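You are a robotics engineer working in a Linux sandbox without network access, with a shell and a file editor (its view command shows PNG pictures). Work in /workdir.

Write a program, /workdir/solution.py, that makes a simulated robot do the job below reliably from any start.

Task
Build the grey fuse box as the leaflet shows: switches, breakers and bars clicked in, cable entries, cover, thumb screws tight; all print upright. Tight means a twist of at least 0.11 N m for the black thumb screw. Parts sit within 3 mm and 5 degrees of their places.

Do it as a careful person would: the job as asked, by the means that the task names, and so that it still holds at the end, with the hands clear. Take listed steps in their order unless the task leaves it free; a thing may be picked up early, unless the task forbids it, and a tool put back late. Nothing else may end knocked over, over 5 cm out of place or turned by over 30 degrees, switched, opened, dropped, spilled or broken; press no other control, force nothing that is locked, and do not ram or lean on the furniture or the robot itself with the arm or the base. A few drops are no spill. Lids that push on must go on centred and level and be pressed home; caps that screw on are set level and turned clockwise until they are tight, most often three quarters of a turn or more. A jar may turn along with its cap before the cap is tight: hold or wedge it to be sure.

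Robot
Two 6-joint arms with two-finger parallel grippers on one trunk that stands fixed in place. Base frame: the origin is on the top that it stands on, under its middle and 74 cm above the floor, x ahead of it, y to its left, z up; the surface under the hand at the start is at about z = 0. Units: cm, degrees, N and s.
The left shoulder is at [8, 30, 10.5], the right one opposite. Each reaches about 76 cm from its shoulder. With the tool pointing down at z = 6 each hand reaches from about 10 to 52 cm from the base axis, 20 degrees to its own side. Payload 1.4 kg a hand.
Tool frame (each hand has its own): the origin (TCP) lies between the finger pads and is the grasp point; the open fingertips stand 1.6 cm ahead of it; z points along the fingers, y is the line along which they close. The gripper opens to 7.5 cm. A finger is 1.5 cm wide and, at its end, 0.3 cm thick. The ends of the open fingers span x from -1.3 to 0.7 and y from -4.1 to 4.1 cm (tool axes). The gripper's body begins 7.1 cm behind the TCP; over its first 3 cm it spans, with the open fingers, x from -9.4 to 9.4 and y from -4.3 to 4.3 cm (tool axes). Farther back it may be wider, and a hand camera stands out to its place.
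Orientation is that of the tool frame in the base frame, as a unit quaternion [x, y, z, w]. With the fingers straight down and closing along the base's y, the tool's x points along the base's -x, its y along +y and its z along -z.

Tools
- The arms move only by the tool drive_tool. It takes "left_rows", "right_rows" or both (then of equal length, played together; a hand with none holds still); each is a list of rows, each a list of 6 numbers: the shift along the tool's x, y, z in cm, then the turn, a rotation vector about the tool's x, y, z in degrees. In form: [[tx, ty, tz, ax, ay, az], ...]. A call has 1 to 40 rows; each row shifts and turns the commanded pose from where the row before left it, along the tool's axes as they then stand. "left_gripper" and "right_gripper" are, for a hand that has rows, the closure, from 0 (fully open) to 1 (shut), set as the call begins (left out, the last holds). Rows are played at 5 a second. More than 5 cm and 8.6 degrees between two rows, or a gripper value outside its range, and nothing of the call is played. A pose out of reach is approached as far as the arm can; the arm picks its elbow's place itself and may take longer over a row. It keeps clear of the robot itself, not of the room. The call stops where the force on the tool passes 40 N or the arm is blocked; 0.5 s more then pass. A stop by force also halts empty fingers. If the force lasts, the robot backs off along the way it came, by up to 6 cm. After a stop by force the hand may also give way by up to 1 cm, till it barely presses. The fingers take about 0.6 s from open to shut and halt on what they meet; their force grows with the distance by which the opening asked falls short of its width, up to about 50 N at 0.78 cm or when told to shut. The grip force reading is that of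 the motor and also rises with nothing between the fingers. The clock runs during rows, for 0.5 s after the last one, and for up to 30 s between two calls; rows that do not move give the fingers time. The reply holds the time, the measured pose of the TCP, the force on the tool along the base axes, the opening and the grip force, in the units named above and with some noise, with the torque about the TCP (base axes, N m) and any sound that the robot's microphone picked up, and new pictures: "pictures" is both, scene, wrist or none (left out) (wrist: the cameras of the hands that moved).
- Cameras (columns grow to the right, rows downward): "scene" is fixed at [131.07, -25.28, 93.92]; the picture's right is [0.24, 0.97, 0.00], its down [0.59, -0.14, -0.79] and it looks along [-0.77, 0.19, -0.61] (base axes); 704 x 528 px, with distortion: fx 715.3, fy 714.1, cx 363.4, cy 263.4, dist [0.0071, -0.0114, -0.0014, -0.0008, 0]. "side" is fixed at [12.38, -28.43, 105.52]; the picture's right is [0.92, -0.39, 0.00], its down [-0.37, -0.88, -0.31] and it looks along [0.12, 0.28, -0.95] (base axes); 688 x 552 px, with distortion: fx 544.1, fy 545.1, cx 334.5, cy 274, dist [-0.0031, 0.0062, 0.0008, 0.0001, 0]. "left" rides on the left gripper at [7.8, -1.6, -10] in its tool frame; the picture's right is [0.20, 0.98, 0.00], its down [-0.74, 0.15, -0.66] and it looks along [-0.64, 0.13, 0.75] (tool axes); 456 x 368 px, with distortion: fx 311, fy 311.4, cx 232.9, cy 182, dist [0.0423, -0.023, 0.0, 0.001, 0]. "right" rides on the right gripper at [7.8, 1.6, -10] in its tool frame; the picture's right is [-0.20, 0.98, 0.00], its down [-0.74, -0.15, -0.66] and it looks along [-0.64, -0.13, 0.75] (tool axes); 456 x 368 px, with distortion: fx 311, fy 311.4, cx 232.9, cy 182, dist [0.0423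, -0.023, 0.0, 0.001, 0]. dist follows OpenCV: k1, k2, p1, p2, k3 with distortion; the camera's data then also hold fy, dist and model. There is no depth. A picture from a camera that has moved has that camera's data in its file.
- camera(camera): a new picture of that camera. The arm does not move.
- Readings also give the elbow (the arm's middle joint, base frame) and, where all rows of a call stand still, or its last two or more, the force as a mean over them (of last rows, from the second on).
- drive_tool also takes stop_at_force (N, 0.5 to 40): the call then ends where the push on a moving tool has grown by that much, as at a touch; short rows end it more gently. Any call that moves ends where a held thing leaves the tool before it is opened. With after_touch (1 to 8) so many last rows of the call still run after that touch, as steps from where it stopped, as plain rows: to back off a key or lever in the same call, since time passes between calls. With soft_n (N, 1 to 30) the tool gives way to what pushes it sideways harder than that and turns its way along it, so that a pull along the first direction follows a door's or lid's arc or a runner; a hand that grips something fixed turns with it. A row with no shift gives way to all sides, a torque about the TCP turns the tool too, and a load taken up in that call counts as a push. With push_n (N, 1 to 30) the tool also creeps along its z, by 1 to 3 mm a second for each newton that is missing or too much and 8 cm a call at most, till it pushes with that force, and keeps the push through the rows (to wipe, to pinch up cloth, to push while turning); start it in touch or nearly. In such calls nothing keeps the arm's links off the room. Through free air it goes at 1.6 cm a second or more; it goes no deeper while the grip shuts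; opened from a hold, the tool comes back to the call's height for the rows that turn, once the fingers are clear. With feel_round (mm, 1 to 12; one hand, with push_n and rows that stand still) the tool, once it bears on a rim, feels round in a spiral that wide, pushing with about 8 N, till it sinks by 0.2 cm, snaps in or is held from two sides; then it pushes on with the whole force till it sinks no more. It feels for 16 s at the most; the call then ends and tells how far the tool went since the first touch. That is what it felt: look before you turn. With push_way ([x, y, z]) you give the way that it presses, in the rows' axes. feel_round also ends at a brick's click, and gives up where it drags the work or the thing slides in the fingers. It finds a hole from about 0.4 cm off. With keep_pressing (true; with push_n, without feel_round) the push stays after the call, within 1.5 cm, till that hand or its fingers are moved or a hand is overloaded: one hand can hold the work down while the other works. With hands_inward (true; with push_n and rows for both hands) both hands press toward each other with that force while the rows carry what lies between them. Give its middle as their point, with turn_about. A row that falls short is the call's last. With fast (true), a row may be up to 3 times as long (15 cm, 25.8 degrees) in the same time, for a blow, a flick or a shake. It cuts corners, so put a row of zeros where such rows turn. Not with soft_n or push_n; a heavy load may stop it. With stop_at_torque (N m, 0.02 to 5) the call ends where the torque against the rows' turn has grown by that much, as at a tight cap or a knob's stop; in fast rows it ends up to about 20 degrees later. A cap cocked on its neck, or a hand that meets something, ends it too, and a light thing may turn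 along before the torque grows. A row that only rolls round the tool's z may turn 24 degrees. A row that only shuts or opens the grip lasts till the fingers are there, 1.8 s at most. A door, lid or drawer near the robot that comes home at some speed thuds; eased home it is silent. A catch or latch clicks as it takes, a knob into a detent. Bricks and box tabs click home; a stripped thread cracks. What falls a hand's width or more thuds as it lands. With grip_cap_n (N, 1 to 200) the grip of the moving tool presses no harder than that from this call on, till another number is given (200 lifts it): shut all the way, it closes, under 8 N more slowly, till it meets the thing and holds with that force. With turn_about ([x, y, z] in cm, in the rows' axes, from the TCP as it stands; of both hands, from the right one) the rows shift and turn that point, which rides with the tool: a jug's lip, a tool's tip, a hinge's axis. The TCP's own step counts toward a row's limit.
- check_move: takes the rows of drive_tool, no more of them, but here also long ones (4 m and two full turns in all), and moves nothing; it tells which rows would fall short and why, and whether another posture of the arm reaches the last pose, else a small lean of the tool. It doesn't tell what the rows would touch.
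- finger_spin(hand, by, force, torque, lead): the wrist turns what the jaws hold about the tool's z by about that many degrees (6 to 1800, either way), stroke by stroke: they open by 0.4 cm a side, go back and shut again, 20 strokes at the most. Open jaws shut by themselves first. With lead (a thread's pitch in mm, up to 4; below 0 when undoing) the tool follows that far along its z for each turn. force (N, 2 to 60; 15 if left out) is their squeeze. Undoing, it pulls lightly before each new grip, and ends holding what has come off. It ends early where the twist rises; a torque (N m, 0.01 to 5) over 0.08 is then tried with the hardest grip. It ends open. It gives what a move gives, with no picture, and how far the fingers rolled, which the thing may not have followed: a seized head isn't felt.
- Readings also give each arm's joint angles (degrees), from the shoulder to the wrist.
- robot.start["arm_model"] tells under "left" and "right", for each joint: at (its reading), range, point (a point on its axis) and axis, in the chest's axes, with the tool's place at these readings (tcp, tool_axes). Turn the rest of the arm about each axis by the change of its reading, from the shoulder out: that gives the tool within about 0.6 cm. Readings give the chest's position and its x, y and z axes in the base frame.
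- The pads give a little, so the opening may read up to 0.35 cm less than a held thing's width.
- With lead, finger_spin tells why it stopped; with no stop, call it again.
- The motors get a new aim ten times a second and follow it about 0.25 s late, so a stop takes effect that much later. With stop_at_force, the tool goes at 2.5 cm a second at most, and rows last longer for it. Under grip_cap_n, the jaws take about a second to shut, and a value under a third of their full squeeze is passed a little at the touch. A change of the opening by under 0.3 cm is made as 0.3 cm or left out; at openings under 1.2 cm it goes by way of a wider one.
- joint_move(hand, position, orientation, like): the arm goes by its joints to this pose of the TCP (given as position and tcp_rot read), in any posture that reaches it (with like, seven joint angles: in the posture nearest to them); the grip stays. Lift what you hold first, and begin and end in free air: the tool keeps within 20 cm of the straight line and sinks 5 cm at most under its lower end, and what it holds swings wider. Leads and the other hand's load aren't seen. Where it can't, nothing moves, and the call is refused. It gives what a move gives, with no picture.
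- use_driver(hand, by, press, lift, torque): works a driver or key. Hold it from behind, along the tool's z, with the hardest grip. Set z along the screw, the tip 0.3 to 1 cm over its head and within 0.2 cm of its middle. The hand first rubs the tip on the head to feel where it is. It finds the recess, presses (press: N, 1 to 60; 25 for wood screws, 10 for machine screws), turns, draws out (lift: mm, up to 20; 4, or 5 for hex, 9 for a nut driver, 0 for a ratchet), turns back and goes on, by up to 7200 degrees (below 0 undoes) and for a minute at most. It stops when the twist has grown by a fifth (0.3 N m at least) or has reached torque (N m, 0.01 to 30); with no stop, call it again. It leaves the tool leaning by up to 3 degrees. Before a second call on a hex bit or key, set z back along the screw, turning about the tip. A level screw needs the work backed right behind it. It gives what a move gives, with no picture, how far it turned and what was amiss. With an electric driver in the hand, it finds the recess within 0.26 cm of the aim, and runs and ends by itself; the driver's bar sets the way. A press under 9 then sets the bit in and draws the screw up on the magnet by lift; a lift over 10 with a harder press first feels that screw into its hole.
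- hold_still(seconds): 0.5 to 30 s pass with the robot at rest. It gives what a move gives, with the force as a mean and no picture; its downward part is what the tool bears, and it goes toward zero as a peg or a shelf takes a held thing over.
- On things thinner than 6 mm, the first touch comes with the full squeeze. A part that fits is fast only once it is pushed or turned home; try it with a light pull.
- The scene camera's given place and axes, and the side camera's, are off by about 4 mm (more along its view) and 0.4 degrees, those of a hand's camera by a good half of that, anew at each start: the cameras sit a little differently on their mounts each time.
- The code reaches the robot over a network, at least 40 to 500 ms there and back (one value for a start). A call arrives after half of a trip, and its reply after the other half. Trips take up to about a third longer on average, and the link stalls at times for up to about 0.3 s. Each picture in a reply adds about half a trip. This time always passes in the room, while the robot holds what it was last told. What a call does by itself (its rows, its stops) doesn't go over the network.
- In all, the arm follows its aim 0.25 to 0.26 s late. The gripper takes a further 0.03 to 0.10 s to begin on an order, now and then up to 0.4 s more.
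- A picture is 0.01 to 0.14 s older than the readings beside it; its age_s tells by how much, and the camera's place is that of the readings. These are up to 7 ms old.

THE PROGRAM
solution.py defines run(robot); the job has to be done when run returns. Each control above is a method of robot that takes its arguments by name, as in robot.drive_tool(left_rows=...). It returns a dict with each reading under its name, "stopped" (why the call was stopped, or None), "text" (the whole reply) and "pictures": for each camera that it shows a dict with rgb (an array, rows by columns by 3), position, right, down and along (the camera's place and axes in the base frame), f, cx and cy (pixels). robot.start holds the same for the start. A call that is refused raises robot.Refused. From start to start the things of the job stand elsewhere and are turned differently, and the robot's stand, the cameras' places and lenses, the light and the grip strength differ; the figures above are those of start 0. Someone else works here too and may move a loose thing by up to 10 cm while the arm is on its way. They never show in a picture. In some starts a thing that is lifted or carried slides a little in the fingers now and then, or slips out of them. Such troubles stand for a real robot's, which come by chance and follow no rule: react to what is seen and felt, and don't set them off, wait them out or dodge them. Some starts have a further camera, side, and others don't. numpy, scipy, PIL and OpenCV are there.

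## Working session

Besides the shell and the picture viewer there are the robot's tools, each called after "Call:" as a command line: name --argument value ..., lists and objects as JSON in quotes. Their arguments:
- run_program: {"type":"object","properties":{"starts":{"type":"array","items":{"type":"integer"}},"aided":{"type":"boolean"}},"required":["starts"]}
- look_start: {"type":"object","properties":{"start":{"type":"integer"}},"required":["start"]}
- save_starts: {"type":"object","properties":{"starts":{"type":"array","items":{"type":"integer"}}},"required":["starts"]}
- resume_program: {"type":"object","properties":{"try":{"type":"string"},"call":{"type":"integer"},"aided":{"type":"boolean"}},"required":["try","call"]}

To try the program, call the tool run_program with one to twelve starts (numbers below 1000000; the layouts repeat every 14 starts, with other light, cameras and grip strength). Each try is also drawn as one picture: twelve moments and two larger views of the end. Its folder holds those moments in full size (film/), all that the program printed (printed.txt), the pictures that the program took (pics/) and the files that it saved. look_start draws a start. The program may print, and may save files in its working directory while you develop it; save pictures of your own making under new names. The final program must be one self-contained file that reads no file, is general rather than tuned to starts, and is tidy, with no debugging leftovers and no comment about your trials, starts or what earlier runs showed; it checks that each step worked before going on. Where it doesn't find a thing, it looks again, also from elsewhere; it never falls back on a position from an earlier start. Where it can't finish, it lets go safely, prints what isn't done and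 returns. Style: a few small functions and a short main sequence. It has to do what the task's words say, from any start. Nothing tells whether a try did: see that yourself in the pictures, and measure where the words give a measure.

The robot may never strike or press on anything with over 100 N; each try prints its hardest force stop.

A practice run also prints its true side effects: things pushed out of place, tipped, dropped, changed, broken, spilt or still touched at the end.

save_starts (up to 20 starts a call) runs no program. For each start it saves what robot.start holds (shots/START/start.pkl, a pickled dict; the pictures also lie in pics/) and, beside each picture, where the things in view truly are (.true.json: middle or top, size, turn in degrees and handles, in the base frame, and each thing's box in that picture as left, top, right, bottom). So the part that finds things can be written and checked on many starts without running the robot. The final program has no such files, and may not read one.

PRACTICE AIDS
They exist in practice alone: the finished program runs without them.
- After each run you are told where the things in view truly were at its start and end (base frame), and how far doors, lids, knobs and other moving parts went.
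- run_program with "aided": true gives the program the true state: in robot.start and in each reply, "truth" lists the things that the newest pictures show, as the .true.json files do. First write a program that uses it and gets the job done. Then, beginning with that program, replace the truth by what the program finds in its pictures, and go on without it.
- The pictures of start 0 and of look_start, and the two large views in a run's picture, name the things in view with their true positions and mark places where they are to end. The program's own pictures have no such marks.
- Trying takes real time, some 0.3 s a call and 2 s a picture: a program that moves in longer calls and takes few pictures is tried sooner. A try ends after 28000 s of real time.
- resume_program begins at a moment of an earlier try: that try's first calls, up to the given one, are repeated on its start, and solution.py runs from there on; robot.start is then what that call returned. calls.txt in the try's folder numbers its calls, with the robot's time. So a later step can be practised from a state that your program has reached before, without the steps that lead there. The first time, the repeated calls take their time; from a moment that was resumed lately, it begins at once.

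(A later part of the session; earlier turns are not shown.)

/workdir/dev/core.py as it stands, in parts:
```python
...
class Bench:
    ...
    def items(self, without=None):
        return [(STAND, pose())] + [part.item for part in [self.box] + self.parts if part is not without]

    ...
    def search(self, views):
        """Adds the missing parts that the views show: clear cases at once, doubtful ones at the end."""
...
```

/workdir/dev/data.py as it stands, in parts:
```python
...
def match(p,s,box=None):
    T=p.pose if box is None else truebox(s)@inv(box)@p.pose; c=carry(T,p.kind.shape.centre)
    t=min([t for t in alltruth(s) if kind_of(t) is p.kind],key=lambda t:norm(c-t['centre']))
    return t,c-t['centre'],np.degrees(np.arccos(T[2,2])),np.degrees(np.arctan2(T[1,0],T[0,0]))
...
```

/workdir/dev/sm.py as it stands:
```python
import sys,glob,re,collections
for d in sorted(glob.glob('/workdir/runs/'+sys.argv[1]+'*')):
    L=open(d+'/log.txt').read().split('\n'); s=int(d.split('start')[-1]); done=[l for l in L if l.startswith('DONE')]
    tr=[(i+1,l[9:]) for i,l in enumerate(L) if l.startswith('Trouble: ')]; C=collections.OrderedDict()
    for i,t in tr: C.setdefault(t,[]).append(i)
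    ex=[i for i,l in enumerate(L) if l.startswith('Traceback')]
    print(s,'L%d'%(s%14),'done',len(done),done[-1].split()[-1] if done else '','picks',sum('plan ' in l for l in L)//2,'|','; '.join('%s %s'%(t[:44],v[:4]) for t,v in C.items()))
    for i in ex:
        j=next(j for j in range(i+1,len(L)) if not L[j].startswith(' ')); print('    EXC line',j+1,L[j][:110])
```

View /workdir/v/m.png

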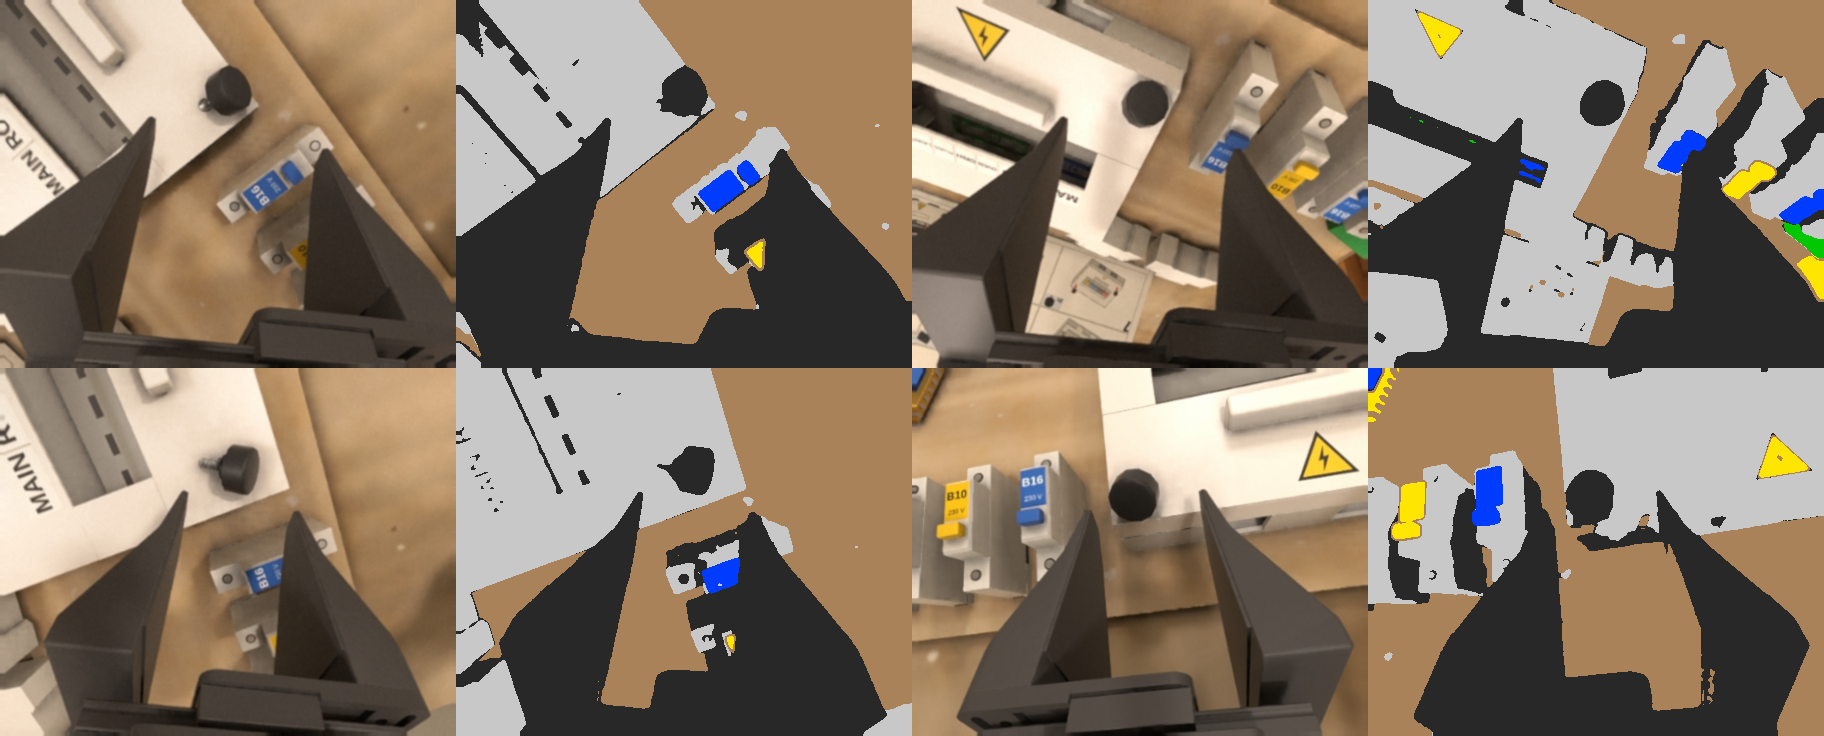

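Call:
run_program --starts '[337,338,343,344,345,346,347,348]' --aided true

```text
start 337: the program ran to its end; ended at 638 s after 419 calls; force stops 0; side effects: unit screw on the floor; picture: runs/022_start337/film.png
truly, at the start (base frame, cm): black cable entry middle [22.5, -6.0, 2.6], turned -13.0 degrees; black cable entry middle [16.6, -5.3, 1.4], turned 131.0 degrees; white fuse box cover middle [39.5, -26.0, 3.3], turned -90.0 degrees; red main switch middle [41.5, 23.6, 5.0], turned -90.0 degrees; black trip switch middle [41.5, 16.6, 5.0], turned -90.0 degrees; blue circuit breaker middle [28.5, 15.6, 5.0], turned -90.0 degrees; blue circuit breaker middle [28.5, 25.2, 5.0], turned -90.0 degrees; blue circuit breaker middle [28.5, 30.0, 5.0], turned -90.0 degrees; yellow circuit breaker middle [28.5, 20.4, 5.0], turned -90.0 degrees; yellow circuit breaker middle [28.5, 34.8, 5.0], turned -90.0 degrees; blue neutral bar middle [49.7, 24.1, 1.9], turned -125.0 degrees; green earth bar middle [49.9, 33.3, 1.9], turned 3.0 degrees; black thumb screw middle [13.6, -12.1, 1.3], turned 14.0 degrees; black thumb screw middle [20.5, -24.2, 1.9], turned 28.0 degrees; grey fuse box middle [36.0, 0.0, 4.2], turned -90.0 degrees; fuse box kit board middle [36.0, 0.0, 1.5], turned -90.0 degrees
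truly, at the end (base frame, cm): black cable entry middle [22.6, -6.0, 2.6], turned -13.0 degrees; black cable entry middle [16.6, -5.3, 1.4], turned 131.0 degrees; white fuse box cover middle [35.5, 0.8, 6.9], turned -87.0 degrees; red main switch middle [35.0, 6.8, 5.7], turned -86.0 degrees; black trip switch middle [41.6, 16.6, 5.0], turned -90.0 degrees; blue circuit breaker middle [28.6, 15.6, 5.0], turned -90.0 degrees; blue circuit breaker middle [28.6, 25.2, 5.0], turned -90.0 degrees; blue circuit breaker middle [28.6, 30.0, 5.0], turned -90.0 degrees; yellow circuit breaker middle [35.8, -6.5, 5.7], turned -86.0 degrees; yellow circuit breaker middle [28.6, 34.8, 5.0], turned -90.0 degrees; blue neutral bar middle [49.7, 24.1, 1.9], turned -125.0 degrees; green earth bar middle [50.0, 33.3, 1.9], turned 3.0 degrees; black thumb screw middle [-12.5, 56.4, -72.4], turned 10.0 degrees; black thumb screw middle [20.5, -24.2, 1.9], turned 28.0 degrees; grey fuse box middle [35.4, 0.5, 4.2], turned -86.0 degrees; fuse box kit board middle [36.1, 0.0, 1.5], turned -90.0 degrees

start 338: the program ran to its end; ended at 1249 s after 1332 calls; force stops 0; side effects: none; picture: runs/022_start338/film.png
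truly, at the start (base frame, cm): black cable entry middle [18.5, 1.6, 1.4], turned 136.0 degrees; black cable entry middle [19.8, -28.9, 1.4], turned 60.0 degrees; white fuse box cover middle [45.0, -27.1, 3.2], turned 92.0 degrees; red main switch middle [41.5, 23.6, 5.0], turned -90.0 degrees; black trip switch middle [38.2, 17.9, 3.0], turned 118.0 degrees; blue circuit breaker middle [28.5, 15.6, 5.0], turned -90.0 degrees; blue circuit breaker middle [28.5, 25.2, 5.0], turned -90.0 degrees; blue circuit breaker middle [28.5, 30.0, 5.0], turned -90.0 degrees; yellow circuit breaker middle [28.5, 20.4, 5.0], turned -90.0 degrees; yellow circuit breaker middle [28.5, 34.8, 5.0], turned -90.0 degrees; blue neutral bar middle [51.3, 29.4, 0.7], turned 90.0 degrees; green earth bar middle [39.5, 34.6, 1.9], turned -33.0 degrees; black thumb screw middle [17.3, -15.7, 1.3], turned -33.0 degrees; black thumb screw middle [19.6, -17.3, 1.3], turned 158.0 degrees; grey fuse box middle [36.0, 0.0, 4.2], turned -90.0 degrees; fuse box kit board middle [36.0, 0.0, 1.5], turned -90.0 degrees
truly, at the end (base frame, cm): black cable entry middle [18.5, 1.6, 1.4], turned 136.0 degrees; black cable entry middle [19.8, -28.9, 1.4], turned 60.0 degrees; white fuse box cover middle [43.4, -26.0, 6.9], turned -11.0 degrees; red main switch middle [37.1, -24.8, 5.8], turned -11.0 degrees; black trip switch middle [38.1, 18.5, 3.0], turned 82.0 degrees; blue circuit breaker middle [28.6, 15.7, 5.0], turned -90.0 degrees; blue circuit breaker middle [28.6, 25.3, 5.0], turned -90.0 degrees; blue circuit breaker middle [28.6, 30.1, 5.0], turned -90.0 degrees; yellow circuit breaker middle [50.3, -27.2, 5.8], turned -10.0 degrees; yellow circuit breaker middle [28.6, 34.9, 5.0], turned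 -90.0 degrees; blue neutral bar middle [51.4, 29.4, 0.7], turned 90.0 degrees; green earth bar middle [39.5, 34.7, 1.9], turned -33.0 degrees; black thumb screw middle [40.0, -32.0, 9.0], turned 48.0 degrees; black thumb screw middle [32.7, -31.1, 8.0], turned 132.0 degrees; grey fuse box middle [43.2, -25.9, 4.2], turned -10.0 degrees; fuse box kit board middle [36.1, 0.1, 1.5], turned -90.0 degrees

start 343: the program ran to its end; ended at 2724 s after 1563 calls; force stops 0; side effects: none; picture: runs/022_start343/film.png
truly, at the start (base frame, cm): black cable entry middle [20.4, -12.2, 2.0], turned -131.0 degrees; black cable entry middle [22.3, 2.8, 2.6], turned 41.0 degrees; white fuse box cover middle [39.5, -26.0, 3.3], turned -90.0 degrees; red main switch middle [51.7, 26.0, 2.6], turned 0.0 degrees; black trip switch middle [38.3, 16.9, 3.0], turned 114.0 degrees; blue circuit breaker middle [28.5, 15.6, 5.0], turned -90.0 degrees; blue circuit breaker middle [28.5, 25.2, 5.0], turned -90.0 degrees; blue circuit breaker middle [28.5, 30.0, 5.0], turned -90.0 degrees; yellow circuit breaker middle [28.5, 20.4, 5.0], turned -90.0 degrees; yellow circuit breaker middle [28.5, 34.8, 5.0], turned -90.0 degrees; blue neutral bar middle [39.1, 29.8, 1.9], turned 168.0 degrees; green earth bar middle [47.8, 35.5, 1.9], turned -164.0 degrees; black thumb screw middle [25.0, -24.8, 2.5], turned 48.0 degrees; black thumb screw middle [21.8, -19.9, 1.5], turned -170.0 degrees; fuse box leaflet middle [62.9, -9.1, 13.3], turned -88.0 degrees; grey fuse box middle [36.0, 0.0, 4.2], turned -90.0 degrees
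truly, at the end (base frame, cm): black cable entry middle [19.3, -11.0, 0.7], turned -122.0 degrees; black cable entry middle [18.4, 5.2, 0.7], turned 67.0 degrees; white fuse box cover middle [34.3, 0.4, 6.9], turned -79.0 degrees; red main switch middle [33.1, 6.4, 5.7], turned -80.0 degrees; black trip switch middle [38.4, 17.1, 3.0], turned 123.0 degrees; blue circuit breaker middle [28.6, 15.6, 5.0], turned -90.0 degrees; blue circuit breaker middle [28.6, 25.2, 5.0], turned -90.0 degrees; blue circuit breaker middle [28.6, 30.0, 5.0], turned -90.0 degrees; yellow circuit breaker middle [35.7, -6.8, 5.7], turned -79.0 degrees; yellow circuit breaker middle [28.6, 34.8, 5.0], turned -90.0 degrees; blue neutral bar middle [39.2, 29.8, 1.9], turned 168.0 degrees; green earth bar middle [47.9, 35.5, 1.9], turned -164.0 degrees; black thumb screw middle [25.7, 8.3, 7.5], turned 172.0 degrees; black thumb screw middle [43.0, -7.8, 7.5], turned 174.0 degrees; grey fuse box middle [34.3, 0.2, 4.2], turned -79.0 degrees; fuse box kit board middle [36.1, 0.0, 1.5], turned -90.0 degrees

start 344: the program ran to its end; ended at 2260 s after 1191 calls; force stops 0; side effects: none; picture: runs/022_start344/film.png
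truly, at the start (base frame, cm): black cable entry middle [19.7, -37.1, 1.4], turned 49.0 degrees; black cable entry middle [20.0, 7.1, 0.7], turned 72.0 degrees; white fuse box cover middle [39.5, -26.0, 3.3], turned -90.0 degrees; red main switch middle [41.5, 23.6, 5.0], turned -90.0 degrees; black trip switch middle [42.7, 17.7, 3.0], turned 114.0 degrees; blue circuit breaker middle [28.5, 15.6, 5.0], turned -90.0 degrees; blue circuit breaker middle [28.5, 25.2, 5.0], turned -90.0 degrees; blue circuit breaker middle [28.5, 30.0, 5.0], turned -90.0 degrees; yellow circuit breaker middle [28.5, 20.4, 5.0], turned -90.0 degrees; yellow circuit breaker middle [28.5, 34.8, 5.0], turned -90.0 degrees; blue neutral bar middle [51.7, 29.8, 1.5], turned 173.0 degrees; green earth bar middle [48.2, 34.4, 1.9], turned 179.0 degrees; black thumb screw middle [20.6, -23.8, 1.3], turned 126.0 degrees; black thumb screw middle [21.4, -29.3, 1.4], turned -39.0 degrees; grey fuse box middle [36.0, 0.0, 4.2], turned -90.0 degrees; fuse box kit board middle [36.0, 0.0, 1.5], turned -90.0 degrees
truly, at the end (base frame, cm): black cable entry middle [19.7, -37.1, 1.4], turned 49.0 degrees; black cable entry middle [20.0, 7.1, 0.7], turned 72.0 degrees; white fuse box cover middle [36.6, 0.1, 6.9], turned -90.0 degrees; red main switch middle [36.6, 6.3, 5.7], turned -90.0 degrees; black trip switch middle [42.8, 17.8, 3.0], turned 115.0 degrees; blue circuit breaker middle [28.6, 15.7, 5.0], turned -90.0 degrees; blue circuit breaker middle [28.6, 25.3, 5.0], turned -90.0 degrees; blue circuit breaker middle [28.6, 30.1, 5.0], turned -90.0 degrees; yellow circuit breaker middle [36.6, -7.1, 5.7], turned -90.0 degrees; yellow circuit breaker middle [28.6, 34.9, 5.0], turned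 -90.0 degrees; blue neutral bar middle [52.3, 29.9, 1.4], turned 173.0 degrees; green earth bar middle [48.3, 34.5, 1.9], turned 179.0 degrees; black thumb screw middle [43.5, -9.5, 7.5], turned 80.0 degrees; black thumb screw middle [29.6, 9.6, 7.7], turned 123.0 degrees; grey fuse box middle [36.6, 0.0, 4.2], turned -90.0 degrees; fuse box kit board middle [36.1, 0.1, 1.5], turned -90.0 degrees
truly, parts that move: white mailer left front ear turns from 90 (shut) to 0 (open) degrees: -0 at the start, -0 to -0 on the way, -0 at the end

start 345: the program ran to its end; ended at 2096 s after 1299 calls; force stops 0; side effects: none; picture: runs/022_start345/film.png
truly, at the start (base frame, cm): black cable entry middle [18.9, -6.6, 1.4], turned -5.0 degrees; black cable entry middle [17.2, -28.9, 1.4], turned 144.0 degrees; white fuse box cover middle [39.5, -21.0, 3.3], turned -90.0 degrees; red main switch middle [51.9, 27.5, 2.5], turned 0.0 degrees; black trip switch middle [51.3, 16.9, 2.7], turned 0.0 degrees; blue circuit breaker middle [28.5, 20.6, 5.0], turned -90.0 degrees; blue circuit breaker middle [28.5, 30.2, 5.0], turned -90.0 degrees; blue circuit breaker middle [28.5, 35.0, 5.0], turned -90.0 degrees; yellow circuit breaker middle [28.5, 25.4, 5.0], turned -90.0 degrees; yellow circuit breaker middle [28.5, 39.8, 5.0], turned -90.0 degrees; blue neutral bar middle [45.3, 35.1, 1.9], turned -24.0 degrees; green earth bar middle [36.4, 40.6, 1.9], turned -106.0 degrees; black thumb screw middle [20.0, -8.8, 1.3], turned 42.0 degrees; black thumb screw middle [25.7, -16.0, 2.5], turned -117.0 degrees; grey fuse box middle [36.0, 5.0, 4.2], turned -90.0 degrees; fuse box kit board middle [36.0, 5.0, 1.5], turned -90.0 degrees
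truly, at the end (base frame, cm): black cable entry middle [18.9, -6.6, 1.4], turned -5.0 degrees; black cable entry middle [17.2, -28.9, 1.4], turned 144.0 degrees; white fuse box cover middle [37.7, 4.6, 6.9], turned -98.0 degrees; red main switch middle [38.6, 10.9, 5.7], turned -98.0 degrees; black trip switch middle [53.0, 16.8, 2.4], turned 0.0 degrees; blue circuit breaker middle [28.7, 20.6, 5.0], turned -90.0 degrees; blue circuit breaker middle [28.7, 30.2, 5.0], turned -90.0 degrees; blue circuit breaker middle [28.7, 35.0, 5.0], turned -90.0 degrees; yellow circuit breaker middle [36.7, -2.5, 5.7], turned -98.0 degrees; yellow circuit breaker middle [28.7, 39.8, 5.0], turned -90.0 degrees; blue neutral bar middle [45.6, 35.1, 1.9], turned -24.0 degrees; green earth bar middle [36.6, 40.6, 1.9], turned -106.0 degrees; black thumb screw middle [32.1, 15.0, 7.5], turned 44.0 degrees; black thumb screw middle [43.3, -5.8, 8.1], turned -145.0 degrees; grey fuse box middle [37.7, 4.6, 4.2], turned -98.0 degrees; fuse box kit board middle [36.2, 5.0, 1.5], turned -90.0 degrees

start 346: the program ran to its end; ended at 1464 s after 824 calls; force stops 0; side effects: none; picture: runs/022_start346/film.png
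truly, at the start (base frame, cm): black cable entry middle [19.2, -31.1, 0.7], turned -64.0 degrees; black cable entry middle [16.1, -23.7, 1.4], turned 19.0 degrees; white fuse box cover middle [39.5, -26.0, 3.3], turned -90.0 degrees; red main switch middle [41.5, 23.6, 5.0], turned -90.0 degrees; black trip switch middle [51.3, 2.5, 2.7], turned 0.0 degrees; blue circuit breaker middle [28.5, 15.6, 5.0], turned -90.0 degrees; blue circuit breaker middle [28.5, 25.2, 5.0], turned -90.0 degrees; blue circuit breaker middle [28.5, 30.0, 5.0], turned -90.0 degrees; yellow circuit breaker middle [28.5, 20.4, 5.0], turned -90.0 degrees; yellow circuit breaker middle [28.5, 34.8, 5.0], turned -90.0 degrees; blue neutral bar middle [48.9, 27.1, 1.9], turned -112.0 degrees; green earth bar middle [48.1, 36.5, 1.9], turned 172.0 degrees; black thumb screw middle [18.0, -3.4, 1.3], turned -81.0 degrees; black thumb screw middle [15.5, -20.4, 0.9], turned 20.0 degrees; fuse box kit board middle [36.0, 0.0, 1.5], turned -90.0 degrees; grey fuse box middle [36.0, 0.0, 4.2], turned -90.0 degrees
truly, at the end (base frame, cm): black cable entry middle [19.2, -31.1, 0.7], turned -64.0 degrees; black cable entry middle [16.1, -23.7, 1.4], turned 19.0 degrees; white fuse box cover middle [36.5, 0.2, 6.9], turned -91.0 degrees; red main switch middle [36.7, 6.4, 5.7], turned -91.0 degrees; black trip switch middle [51.9, 2.5, 2.5], turned 0.0 degrees; blue circuit breaker middle [28.6, 15.6, 5.0], turned -90.0 degrees; blue circuit breaker middle [28.6, 25.2, 5.0], turned -90.0 degrees; blue circuit breaker middle [28.6, 30.0, 5.0], turned -90.0 degrees; yellow circuit breaker middle [28.6, 20.4, 5.0], turned -90.0 degrees; yellow circuit breaker middle [36.4, -7.1, 5.7], turned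 -91.0 degrees; blue neutral bar middle [49.0, 27.1, 1.9], turned -112.0 degrees; green earth bar middle [48.2, 36.5, 1.9], turned 172.0 degrees; black thumb screw middle [43.4, -9.6, 7.5], turned -137.0 degrees; black thumb screw middle [29.7, 9.7, 7.5], turned -115.0 degrees; fuse box kit board middle [36.1, 0.0, 1.5], turned -90.0 degrees; grey fuse box middle [36.5, 0.1, 4.2], turned -91.0 degrees

start 347: the program ran to its end; ended at 3968 s after 2155 calls; force stops 0; side effects: none; picture: runs/022_start347/film.png
truly, at the start (base frame, cm): black cable entry middle [18.2, 14.6, 1.4], turned 55.0 degrees; black cable entry middle [15.7, -37.5, 1.4], turned -50.0 degrees; white fuse box cover middle [39.5, -26.0, 3.3], turned -90.0 degrees; red main switch middle [41.5, 23.6, 5.0], turned -90.0 degrees; black trip switch middle [51.6, 16.7, 2.6], turned 0.0 degrees; blue circuit breaker middle [28.5, 15.6, 5.0], turned -90.0 degrees; blue circuit breaker middle [28.5, 25.2, 5.0], turned -90.0 degrees; blue circuit breaker middle [28.5, 30.0, 5.0], turned -90.0 degrees; yellow circuit breaker middle [28.5, 20.4, 5.0], turned -90.0 degrees; yellow circuit breaker middle [28.5, 34.8, 5.0], turned -90.0 degrees; blue neutral bar middle [46.8, 29.5, 1.9], turned -24.0 degrees; green earth bar middle [38.6, 37.0, 1.9], turned 137.0 degrees; black thumb screw middle [24.7, -16.8, 2.5], turned 34.0 degrees; black thumb screw middle [21.3, -15.2, 1.4], turned -42.0 degrees; grey fuse box middle [36.0, 0.0, 4.2], turned -90.0 degrees; fuse box kit board middle [36.0, 0.0, 1.5], turned -90.0 degrees
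truly, at the end (base frame, cm): black cable entry middle [20.1, 19.8, 1.4], turned 56.0 degrees; black cable entry middle [15.7, -37.5, 1.4], turned -50.0 degrees; white fuse box cover middle [35.2, 3.8, 6.9], turned -89.0 degrees; red main switch middle [35.2, 10.2, 5.7], turned -90.0 degrees; black trip switch middle [52.7, 16.8, 2.4], turned 0.0 degrees; blue circuit breaker middle [28.8, 16.3, 5.0], turned -90.0 degrees; blue circuit breaker middle [28.5, 25.6, 5.0], turned -89.0 degrees; blue circuit breaker middle [28.8, 30.1, 5.0], turned -90.0 degrees; yellow circuit breaker middle [27.0, 18.2, 5.0], turned -86.0 degrees; yellow circuit breaker middle [35.2, -3.2, 5.7], turned -90.0 degrees; blue neutral bar middle [47.1, 29.6, 1.9], turned -25.0 degrees; green earth bar middle [39.0, 37.1, 1.9], turned 137.0 degrees; black thumb screw middle [27.7, 13.0, 8.1], turned 105.0 degrees; black thumb screw middle [5.8, -0.6, 1.3], turned 5.0 degrees; grey fuse box middle [35.2, 3.9, 4.2], turned -90.0 degrees; fuse box kit board middle [36.3, 0.1, 1.5], turned -90.0 degrees
truly, parts that move: white mailer tuck flap turns from 90 (shut) to 0 (open) degrees: -0 at the start, -0 to -0 on the way, -0 at the end

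start 348: the program ran to its end; ended at 1902 s after 1076 calls; force stops 0; side effects: none; picture: runs/022_start348/film.png
truly, at the start (base frame, cm): black cable entry middle [18.5, -2.5, 1.4], turned -158.0 degrees; black cable entry middle [20.4, -9.8, 2.1], turned 3.0 degrees; white fuse box cover middle [39.5, -26.0, 3.3], turned -90.0 degrees; red main switch middle [51.2, 33.6, 2.8], turned 0.0 degrees; black trip switch middle [41.5, 16.6, 5.0], turned -90.0 degrees; blue circuit breaker middle [28.5, 15.6, 5.0], turned -90.0 degrees; blue circuit breaker middle [28.5, 25.2, 5.0], turned -90.0 degrees; blue circuit breaker middle [28.5, 30.0, 5.0], turned -90.0 degrees; yellow circuit breaker middle [28.5, 20.4, 5.0], turned -90.0 degrees; yellow circuit breaker middle [28.5, 34.8, 5.0], turned -90.0 degrees; blue neutral bar middle [37.6, 32.5, 1.9], turned 8.0 degrees; green earth bar middle [38.1, 37.9, 1.9], turned 163.0 degrees; black thumb screw middle [20.1, -18.6, 1.3], turned -140.0 degrees; black thumb screw middle [25.3, -16.9, 2.5], turned 111.0 degrees; grey fuse box middle [36.0, 0.0, 4.2], turned -90.0 degrees; fuse box kit board middle [36.0, 0.0, 1.5], turned -90.0 degrees
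truly, at the end (base frame, cm): black cable entry middle [18.5, -2.5, 1.4], turned -158.0 degrees; black cable entry middle [20.1, -9.7, 2.0], turned 0.0 degrees; white fuse box cover middle [37.6, 0.6, 6.9], turned -85.0 degrees; red main switch middle [37.1, 6.8, 5.7], turned -85.0 degrees; black trip switch middle [41.6, 16.6, 5.0], turned -90.0 degrees; blue circuit breaker middle [28.6, 15.6, 5.0], turned -90.0 degrees; blue circuit breaker middle [28.6, 25.2, 5.0], turned -90.0 degrees; blue circuit breaker middle [28.6, 30.0, 5.0], turned -90.0 degrees; yellow circuit breaker middle [38.4, -6.7, 5.7], turned -84.0 degrees; yellow circuit breaker middle [28.6, 34.8, 5.0], turned -90.0 degrees; blue neutral bar middle [37.7, 32.5, 1.9], turned 8.0 degrees; green earth bar middle [38.2, 37.9, 1.9], turned 163.0 degrees; black thumb screw middle [29.8, 9.3, 7.5], turned 17.0 degrees; black thumb screw middle [45.5, -8.3, 7.5], turned -79.0 degrees; fuse box kit board middle [36.1, 0.0, 1.5], turned -90.0 degrees; grey fuse box middle [37.7, 0.5, 4.2], turned -84.0 degrees
truly, parts that move: white mailer tuck flap turns from 90 (shut) to 0 (open) degrees: -0 at the start, -0 to -0 on the way, -0 at the end
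```

```bash
cd /workdir; dev/py dev/sm.py 022; grep "   X " runs/022_start346/log.txt | sed -E 's/ +/ /g; s/\[ /[/g' | cut -c1-210 | head -36
```

```text
337 L1 done 3 319s picks 4 | 
    EXC line 448 core.Trouble: the screw's head is not between the fingers
338 L2 done 3 250s picks 6 | no way to take the thumb screw to its place [211]; the fuse box is not where it was [642, 655]; the fuse box is not to be found [663, 670, 677, 684]
    EXC line 812 core.Trouble: the thumb screw could not be mounted
343 L7 done 5 2718s picks 10 | the fingers met something beside the switch [49]
344 L8 done 5 2253s picks 10 | a part slipped from the fingers [51]; no way to take the thumb screw to its place [934]
345 L9 done 5 2090s picks 13 | a part slipped from the fingers [148]; the hand is too near the robot's body [906]; the thumb screw is not rightly in the finger [931]
346 L10 done 5 1458s picks 7 | 
347 L11 done 3 347s picks 19 | the thumb screw is not rightly in the finger [787]; the thumb screw has moved [838]; the hand is too near the robot's body [859, 1190]; no way to take the thumb screw to its place [1218]; the fuse box is not where it was [1661, 1674]
    EXC line 1971 core.Trouble: the fuse box is not where it was
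348 L12 done 5 1896s picks 8 | the fingers met something beside the thumb s [239]
 X grip tilt 27 [([36.0, -0.1, 6.9], -90.0), ([36.0, 0.0, 4.2], -90.0)]
 X above (0, 0) est [-0.03 -0. 1.46] true [-0.2 -0.2 2.1] t 16 toolz 11.68 F [-1.4 -0.4 0. ]
 X touch True est [-0.06 -0.03 0.3 ] true [-0.1 -0.3 0.9] t 16 toolz 10.52 F [1.2 -4.3 1.9]
 X feel 6 4 sank 0.92 the left tool went since the first touch: [0.15, 0.41, -0.89] stopped in row 3 (left hand): it sank and bears again, or is held from two sides; the commanded pose is now the measured one
 X felt est [0.07 -0.73 -0.66] true [0.3 0.2 0. ] t 14 toolz 9.59 F [-0.1 0.8 -0.8]
 X eased est [0.04 -0.64 -0.72] true [0.3 0.2 0. ] t 14 toolz 9.57 F [0.7 0.4 -0.1]
 X above (0.25, 0) est [-0.22 0.13 1.35] true [-0.1 -0.4 2.1] t 18 toolz 11.60 F [-0.6 -1.6 0.7]
 X touch True est [-0.17 0.04 0.22] true [0. -0.3 0.9] t 18 toolz 10.45 F [-0.4 0.1 -0.4]
 X feel 6 4 sank 0.11 the left tool went since the first touch: [0.03, 0.0, -0.01]
 X felt est [-0.34 -0.23 0.13] true [0.2 -0.4 0.9] t 17 toolz 10.34 F [-2.2 1.3 7.9]
 X eased est [-0.38 -0.42 0.35] true [0.2 -0.3 1. ] t 16 toolz 10.53 F [-1.2 0.1 0.2]
 X above (0, -0.25) est [0.25 0.26 1.25] true [-0.3 -0.1 1.8] t 20 toolz 11.30 F [1.7 -4. -0.9]
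 X touch True est [0.17 0.23 0.96] true [-0.3 -0.1 1.5] t 20 toolz 11.03 F [0.2 1. 0.3]
 X feel 6 4 sank 0.71 the left tool went since the first touch: [0.02, -0.02, 0.0]
 X felt est [0.07 -0.16 0.29] true [-0.1 0. 0.9] t 17 toolz 10.32 F [-2.1 -2.8 9.8]
 X eased est [0.09 -0.32 0.49] true [-0.1 0.1 1. ] t 17 toolz 10.51 F [-0.8 1. 0.5]
 X above (-0.25, 0) est [0.24 -0.05 1.28] true [0. 0.2 1.8] t 21 toolz 11.35 F [-1.8 3.5 -2.7]
 X touch True est [0.14 -0.14 0.97] true [0. 0.1 1.5] t 22 toolz 11.05 F [-0.8 2. -1.5]
 X feel 6 4 sank 1.09 the left tool went since the first touch: [0.12, 0.03, -0.34]
 X felt est [0. -0.51 -0.05] true [0.3 0.2 0.6] t 20 toolz 9.96 F [-1. -0.4 8. ]
 X eased est [-0.06 -0.7 0.14] true [0.4 0.3 0.7] t 19 toolz 10.16 F [-0.7 0.7 -0.4]
 X above (0, 0.25) est [-0.18 -0.15 1.41] true [0.2 -0.3 2. ] t 23 toolz 11.52 F [0.3 1.1 1.6]
 X touch True est [-0.04 -0.22 0.24] true [0.1 -0.2 0.9] t 23 toolz 10.38 F [-0.2 0.2 0. ]
 X feel 6 4 sank 0.40 the left tool went since the first touch: [0.03, 0.13, -0.29]
 X felt est [-0.01 -0.53 -0.13] true [0.3 0. 0.6] t 19 toolz 9.98 F [-1.5 -0.3 9. ]
 X eased est [0.13 -0.75 0.1 ] true [0.3 0.2 0.7] t 19 toolz 10.19 F [-1.1 0.4 0.4]
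 X above (0.3, 0.3) est [-0.41 -0.09 1.42] true [0.2 -0.7 1.8] t 25 toolz 11.32 F [-0.4 0.3 0.5]
 X touch True est [-0.5 -0.01 0.42] true [0.3 -0.7 0.9] t 25 toolz 10.39 F [-0.1 1.3 -0.3]
 X feel 6 4 sank 0.12 the left tool went since the first touch: [0.0, -0.01, 0.01]
 X felt est [-0.69 -0.24 0.32] true [0.5 -0.8 0.9] t 22 toolz 10.27 F [-1.9 -0.3 9. ]
 X feel 6 2 sank 0.02 the left tool went since the first touch: [0.04, -0.03, 0.0]
 X felt2 est [-0.68 0.22 0.37] true [0.5 -0.8 0.9] t 21 toolz 10.26 F [0.5 -0.2 9.7]
 X eased est [-0.71 0.06 0.64] true [0.6 -0.6 1. ] t 21 toolz 10.51 F [0.4 1.4 -0.3]
 X above (0, 0) est [-0.06 -0.04 1.4 ] true [0.1 -0.3 1.8] t 13 toolz 11.26 F [-0.3 -2.1 0.2]
 X touch True est [0.14 -0.2 0.63] true [0.2 -0.1 1. ] t 12 toolz 10.48 F [-0.8 1.6 0.2]
 X feel 6 4 sank 1.05 the left tool went since the first touch: [-0.01, 0.18, -0.7] stopped in row 3 (left hand): it sank and bears again, or is held from two sides; the commanded pose is now the measured one
```

```bash
cd /workdir; cat > dev/x6.py <<'E'
import re,glob,sys
import numpy as np
for d in sorted(glob.glob('/workdir/runs/022*')):
    print('==',d[-3:]); line=''
    for l in open(d+'/log.txt'):
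        if not l.startswith('   X'): continue
        if 'grip tilt' in l: print(line); line=''; print(' T',l.split()[3],end=': '); continue
        m=re.search(r'est \[(.*?)\] true \[(.*?)\] t (\d+)',l)
        if m:
            e,t=(np.array(x.split(),float) for x in m.groups()[:2]); tag=l.split()[1]
            if tag=='above': line+=' | t%s dz%+.1f'%(m[3],e[2]-t[2])
            if tag=='touch': line+=' %.1f'%t[2]
            if tag.startswith('felt'): line+='>%.1f'%t[2]
        elif 'held from two' in l: line+='*'
    print(line)
E
dev/py dev/x6.py | grep -v "^$" | cut -c1-230; grep -h "STALL" runs/022*/log.txt | awk '{print $3,$5,$7,$8,$9,$10,$11}' | tr '\n' ';' | cut -c1-1500; grep -c crack runs/022*/log.txt | tr '\n' ' '
```

```text
== 337
 T 54:  | t5 dz-0.3 0.0>0.2 | t2 dz-0.3 0.4>0.5 | t5 dz-0.5 0.7>0.0 | t38 dz-0.5 0.8*>0.4 | t61 dz-0.8 0.4>0.3 | t67 dz-0.9 0.4>0.3 | t67 dz-0.7 0.4>0.3
== 338
 T 53:  | t4 dz-0.4 0.0>0.0 | t2 dz-0.4 0.3>0.5 | t5 dz-0.5 0.6*>0.0 | t4 dz-0.2 0.9>0.9>0.9 | t2 dz-0.4 0.6>0.5 | t4 dz-0.5 0.9>0.2 | t1 dz-0.4 0.5>0.5
 T 24:  | t2 dz-0.3 1.4>0.0 | t0 dz-0.4 0.0>0.0 | t0 dz-0.4 0.0>0.0 | t0 dz-0.3 0.0>0.0 | t0 dz-0.2 0.0>0.1
== 343
 T 39:  | t0 dz-0.1 0.0>0.0 | t2 dz-0.1 0.0>0.0 | t1 dz-0.0 0.6>0.0 | t0 dz-0.1 0.0>0.0 | t0 dz+0.1 0.0>0.0 | t2 dz+0.0 0.9>0.9>0.9 | t14 dz+0.1 1.0>0.0
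 T 21:  | t15 dz+0.0 0.9>0.9>0.9 | t13 dz-0.0 0.9>0.9>0.9 | t10 dz-0.2 0.9>0.9>0.9 | t2 dz-0.2 1.0*>0.0 | t2 dz-0.2 0.9>0.9>0.9 | t2 dz-0.2 0.6>0.6>0.6 | t2 dz-0.2 0.0>0.0
 T 40:  | t1 dz-0.0 0.6>0.6>0.6 | t7 dz-0.1 0.9*>0.0 | t4 dz-0.5 1.8>0.9 | t2 dz-0.3 0.6*>0.0 | t1 dz-0.2 1.0>0.9>0.9 | t4 dz-0.3 1.4>0.6 | t0 dz-0.2 1.4>0.1
== 344
 T 20:  | t3 dz-0.4 1.6*>0.0 | t2 dz-0.2 1.7>0.9>0.9 | t1 dz-0.1 1.3>0.9>0.9 | t2 dz-0.0 1.2>0.6>0.6 | t2 dz-0.4 1.5>0.6>0.6 | t2 dz-0.3 1.5>0.9*>0.1 | t3 dz-0.4 1.9*>0.0
 T 53:  | t5 dz-0.3 0.0>0.0 | t9 dz-0.8 0.9>0.9 | t2 dz-0.2 0.9>0.6 | t1 dz-0.1 0.9>0.9>0.9 | t1 dz-0.1 0.9>0.9>0.9 | t1 dz-0.1 1.2>1.0>1.0 | t1 dz-0.2 0.8>0.9>1.0
 T 30:  | t1 dz-0.2 0.6>0.6 | t5 dz-0.4 1.6*>0.0 | t0 dz-0.1 0.0>0.1 | t4 dz-0.1 1.0>0.9>0.9 | t6 dz-0.1 1.3>0.1 | t4 dz-0.1 0.6>0.1 | t3 dz-0.1 0.1>0.1
== 345
 T 61:  | t4 dz-0.2 1.5>0.7 | t3 dz-0.2 1.1>0.6 | t2 dz-0.3 1.4>0.7 | t2 dz-0.2 0.9>0.6 | t2 dz-0.1 1.6>0.9>0.9 | t2 dz-0.2 1.0>0.9>0.9 | t3 dz-0.1 1.1>0.6
 T 31:  | t2 dz-0.1 0.0>0.0 | t9 dz-0.1 0.0>0.0 | t9 dz-0.3 0.9*>0.0 | t7 dz-0.2 0.9*>0.0 | t5 dz-0.0 0.6>0.0 | t10 dz-0.1 0.9>0.9>0.9 | t11 dz-0.1 0.9*>0.2
 T 31:  | t2 dz-0.2 1.2>0.6 | t1 dz-0.2 1.3>0.9>0.9 | t1 dz-0.2 1.1>0.4 | t5 dz-0.2 1.8>0.9>0.9 | t6 dz-0.1 1.4>0.0 | t5 dz-0.0 0.9*>0.1 | t5 dz-0.1 1.3>0.0
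== 346
 T 27:  | t16 dz-0.6 0.9*>0.0 | t18 dz-0.8 0.9>0.9 | t20 dz-0.6 1.5>0.9 | t21 dz-0.5 1.5>0.6 | t23 dz-0.6 0.9>0.6 | t25 dz-0.4 0.9>0.9>0.9 | t13 dz-0.4 1.0*>0.0
 T 32:  | t2 dz+0.2 0.9*>0.2>0.3 | t1 dz+0.2 0.9>1.0>0.9 | t0 dz+0.2 0.4>0.4>0.3 | t0 dz+0.2 0.9>0.6>0.6 | t0 dz+0.1 1.0>0.9>0.9 | t1 dz+0.3 0.9>0.9>0.9 | t2 dz+0.2 0.4>0.2
== 347
 T 22:  | t2 dz-0.1 1.4>0.6>0.6 | t1 dz-0.2 1.5>0.6>0.6 | t1 dz-0.2 1.4*>0.0 | t2 dz-0.3 1.4>0.6>0.6 | t4 dz-0.0 1.1>0.9>0.9 | t4 dz-0.1 1.2>0.9>0.9 | t4 dz-0.2 1.2>0.6>0.6
 T 41:  | t5 dz-0.3 1.3>0.9>0.9 | t9 dz-0.2 1.0>0.9>0.9 | t9 dz-0.2 0.7*>0.6>0.6 | t9 dz-0.3 0.6>0.6 | t9 dz-0.6 0.9>0.6 | t8 dz-0.3 0.9>0.9>0.9 | t9 dz-0.4 0.9>0.6
 T 54:  | t4 dz-0.1 1.0>0.9>0.9 | t4 dz-0.3 0.9>0.9>0.9 | t5 dz-0.1 1.1>0.6 | t5 dz-0.1 1.4>0.6 | t4 dz-0.1 1.2>0.9>0.9 | t5 dz-0.3 1.5>0.9>0.9 | t5 dz-0.1 1.7>0.6
 T 30:  | t1 dz+0.0 0.9>0.9>0.9 | t2 dz+0.3 0.9>0.9>0.9 | t1 dz+0.2 0.0>0.0 | t7 dz-0.2 1.0>1.4>1.4 | t9 dz-0.4 1.1>1.9>1.6 | t9 dz-0.4 0.9>1.5>1.4 | t9 dz-0.3 0.7>1.3>1.2
 T 41:  | t6 dz+0.2 0.9*>0.1 | t0 dz+0.0 0.0>0.0
 T 62:  | t4 dz+0.0 0.9>0.9>0.9 | t4 dz+0.0 0.0>0.5 | t1 dz-0.2 0.9>0.6 | t1 dz-0.3 1.4>0.9>0.9 | t1 dz-0.2 0.8>0.7 | t1 dz-0.2 1.3>0.7 | t1 dz-0.3 0.5>0.7
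== 348
 T 51:  | t4 dz-0.4 0.0>0.4 | t3 dz-0.3 0.3>0.5 | t3 dz-0.3 1.0>0.5 | t3 dz-0.4 1.0>0.9>0.9 | t4 dz-0.1 1.0>0.7>0.6 | t3 dz-0.4 1.0>0.7 | t3 dz-0.2 0.5>0.6
 T 23:  | t17 dz-0.5 0.9*>0.1 | t14 dz-0.4 0.0>0.0 | t8 dz-0.5 0.0>0.0 | t9 dz-0.4 0.9*>0.0 | t6 dz-0.5 0.2>0.0 | t4 dz-0.4 1.0>0.9>0.9 | t6 dz-0.4 0.1>0.0
 T 62:  | t3 dz-0.0 1.3*>0.2 | t2 dz-0.2 0.9*>0.4>0.7 | t1 dz-0.2 1.2>0.3 | t1 dz-0.2 1.0>0.9>0.9 | t1 dz-0.2 1.4>0.9>0.9 | t1 dz-0.2 0.9>0.9>0.9 | t1 dz-0.2 1.4>0.4
0.25 11.4 [0.08, 0.07, -0.09] stopped in;0.25 2.0 [-0.06, -0.27, -0.18] stopped in;0.35 7.4 [0.02, -0.22, -0.09] stopped in;0.25 16.2 [0.06, -0.16, -0.11] stopped in;0.25 2.4 [0.15, -0.13, -0.16] stopped in;0.35 5.7 [0.07, -0.09, -0.01] stopped in;0.25 6.4 [0.23, 0.28, -0.06] stopped in;0.25 6.9 [0.04, 0.25, -0.03] stopped in;0.35 7.3 [0.36, 0.38, -0.09] stopped in;0.25 13.0 [0.08, -0.06, -0.14] stopped in;0.25 2.3 [0.2, -0.14, -0.19] stopped in;0.35 6.3 [0.03, 0.05, -0.17] stopped in;0.25 13.5 [-0.03, -0.2, -0.14] stopped in;0.25 2.4 [0.01, -0.16, -0.17] stopped in;0.35 4.1 [0.08, -0.14, -0.18] stopped in;0.25 17.6 [-0.19, 0.22, -0.13] stopped in;0.25 38.2 [-0.41, 0.93, 0.1] None ;0.35 37.8 [-0.42, 0.64, 0.21] None ;0.25 14.0 [-0.16, -0.19, -0.07] stopped in;0.25 2.2 [-0.06, -0.3, -0.21] stopped in;0.35 4.9 [-0.03, -0.08, -0.07] stopped in;0.25 13.0 [0.16, 0.0, -0.02] stopped in;0.25 3.5 [0.21, -0.07, -0.17] stopped in;0.35 5.1 [0.15, -0.04, -0.12] stopped in;0.25 8.8 [-0.03, -0.16, -0.06] stopped in;0.25 3.7 [0.01, -0.14, -0.17] stopped in;0.35 5.1 [0.03, -0.11, -0.12] stopped in;0.25 10.9 [0.04, -0.07, -0.06] stopped in;0.25 2.3 [0.01, 0.23, -0.21] stopped in;0.35 6.3 [0.06, -0.06, -0.16] stopped in;
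runs/022_start337/log.txt:0 runs/022_start338/log.txt:0 runs/022_start343/log.txt:0 runs/022_start344/log.txt:0 runs/022_start345/log.txt:0 runs/022_start346/log.txt:0 runs/022_start347/log.txt:0 runs/022_start348/log.txt:0 
```

```bash
cd /workdir; dev/py - <<'E'
import re,glob,collections
C=collections.defaultdict(list)
for d in sorted(glob.glob('/workdir/runs/022*')):
    t0=0
    for l in open(d+'/log.txt'):
        m=re.match(r'   #\d+ (\d+)s',l)
        if m:
            t=int(m[1])
            if 'feel_round' in l: C[re.sub(r'\[.*?\]|left|right','',l.split(' w ')[1][5:]).strip()[:150]].append(t-t0)
            t0=t
for k,v in C.items(): print(len(v),sorted(v)[::max(1,len(v)//12)],k)
E
grep -m2 -A3 "feel_round" runs/022_start344/calls.txt | cut -c1-400
```

```text
8 [16, 17, 18, 18, 19, 19, 19, 19] he  tool went since the first touch:
1 [5] he  tool went since the first touch:  stopped in row 3 ( hand): it sank and bears again, or is held from two sides; the commanded pose is now the meas
170 [9, 17, 18, 18, 18, 18, 18, 18, 19, 19, 19, 20, 21] the  tool went since the first touch:
22 [5, 5, 5, 5, 5, 6, 7, 8, 8, 9, 9, 9, 11, 12, 12, 13, 14, 14, 15, 16, 16, 17] the  tool went since the first touch:  stopped in row 3 ( hand): it sank and bears again, or is held from two sides; the commanded pose is now the mea
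10 [18, 19, 19, 20, 20, 20, 21, 21, 21, 21] hand out of reach, approached as far as the arm can: row 3 (row 3: the arm would meet the robot's body; short by 0.0 cm and 0.0 degrees) the  tool wen
1 [18] hand out of reach, approached as far as the arm can: row 1, 2, 3 (row 1: the arm would meet the robot's body; short by 0.0 cm and 0.0 degrees) the  to
2 [17, 17] hand out of reach, approached as far as the arm can: row 1, 2, 3 (row 1: the arm can't take that pose from this posture; short by 0.0 cm and 0.0 degre
```

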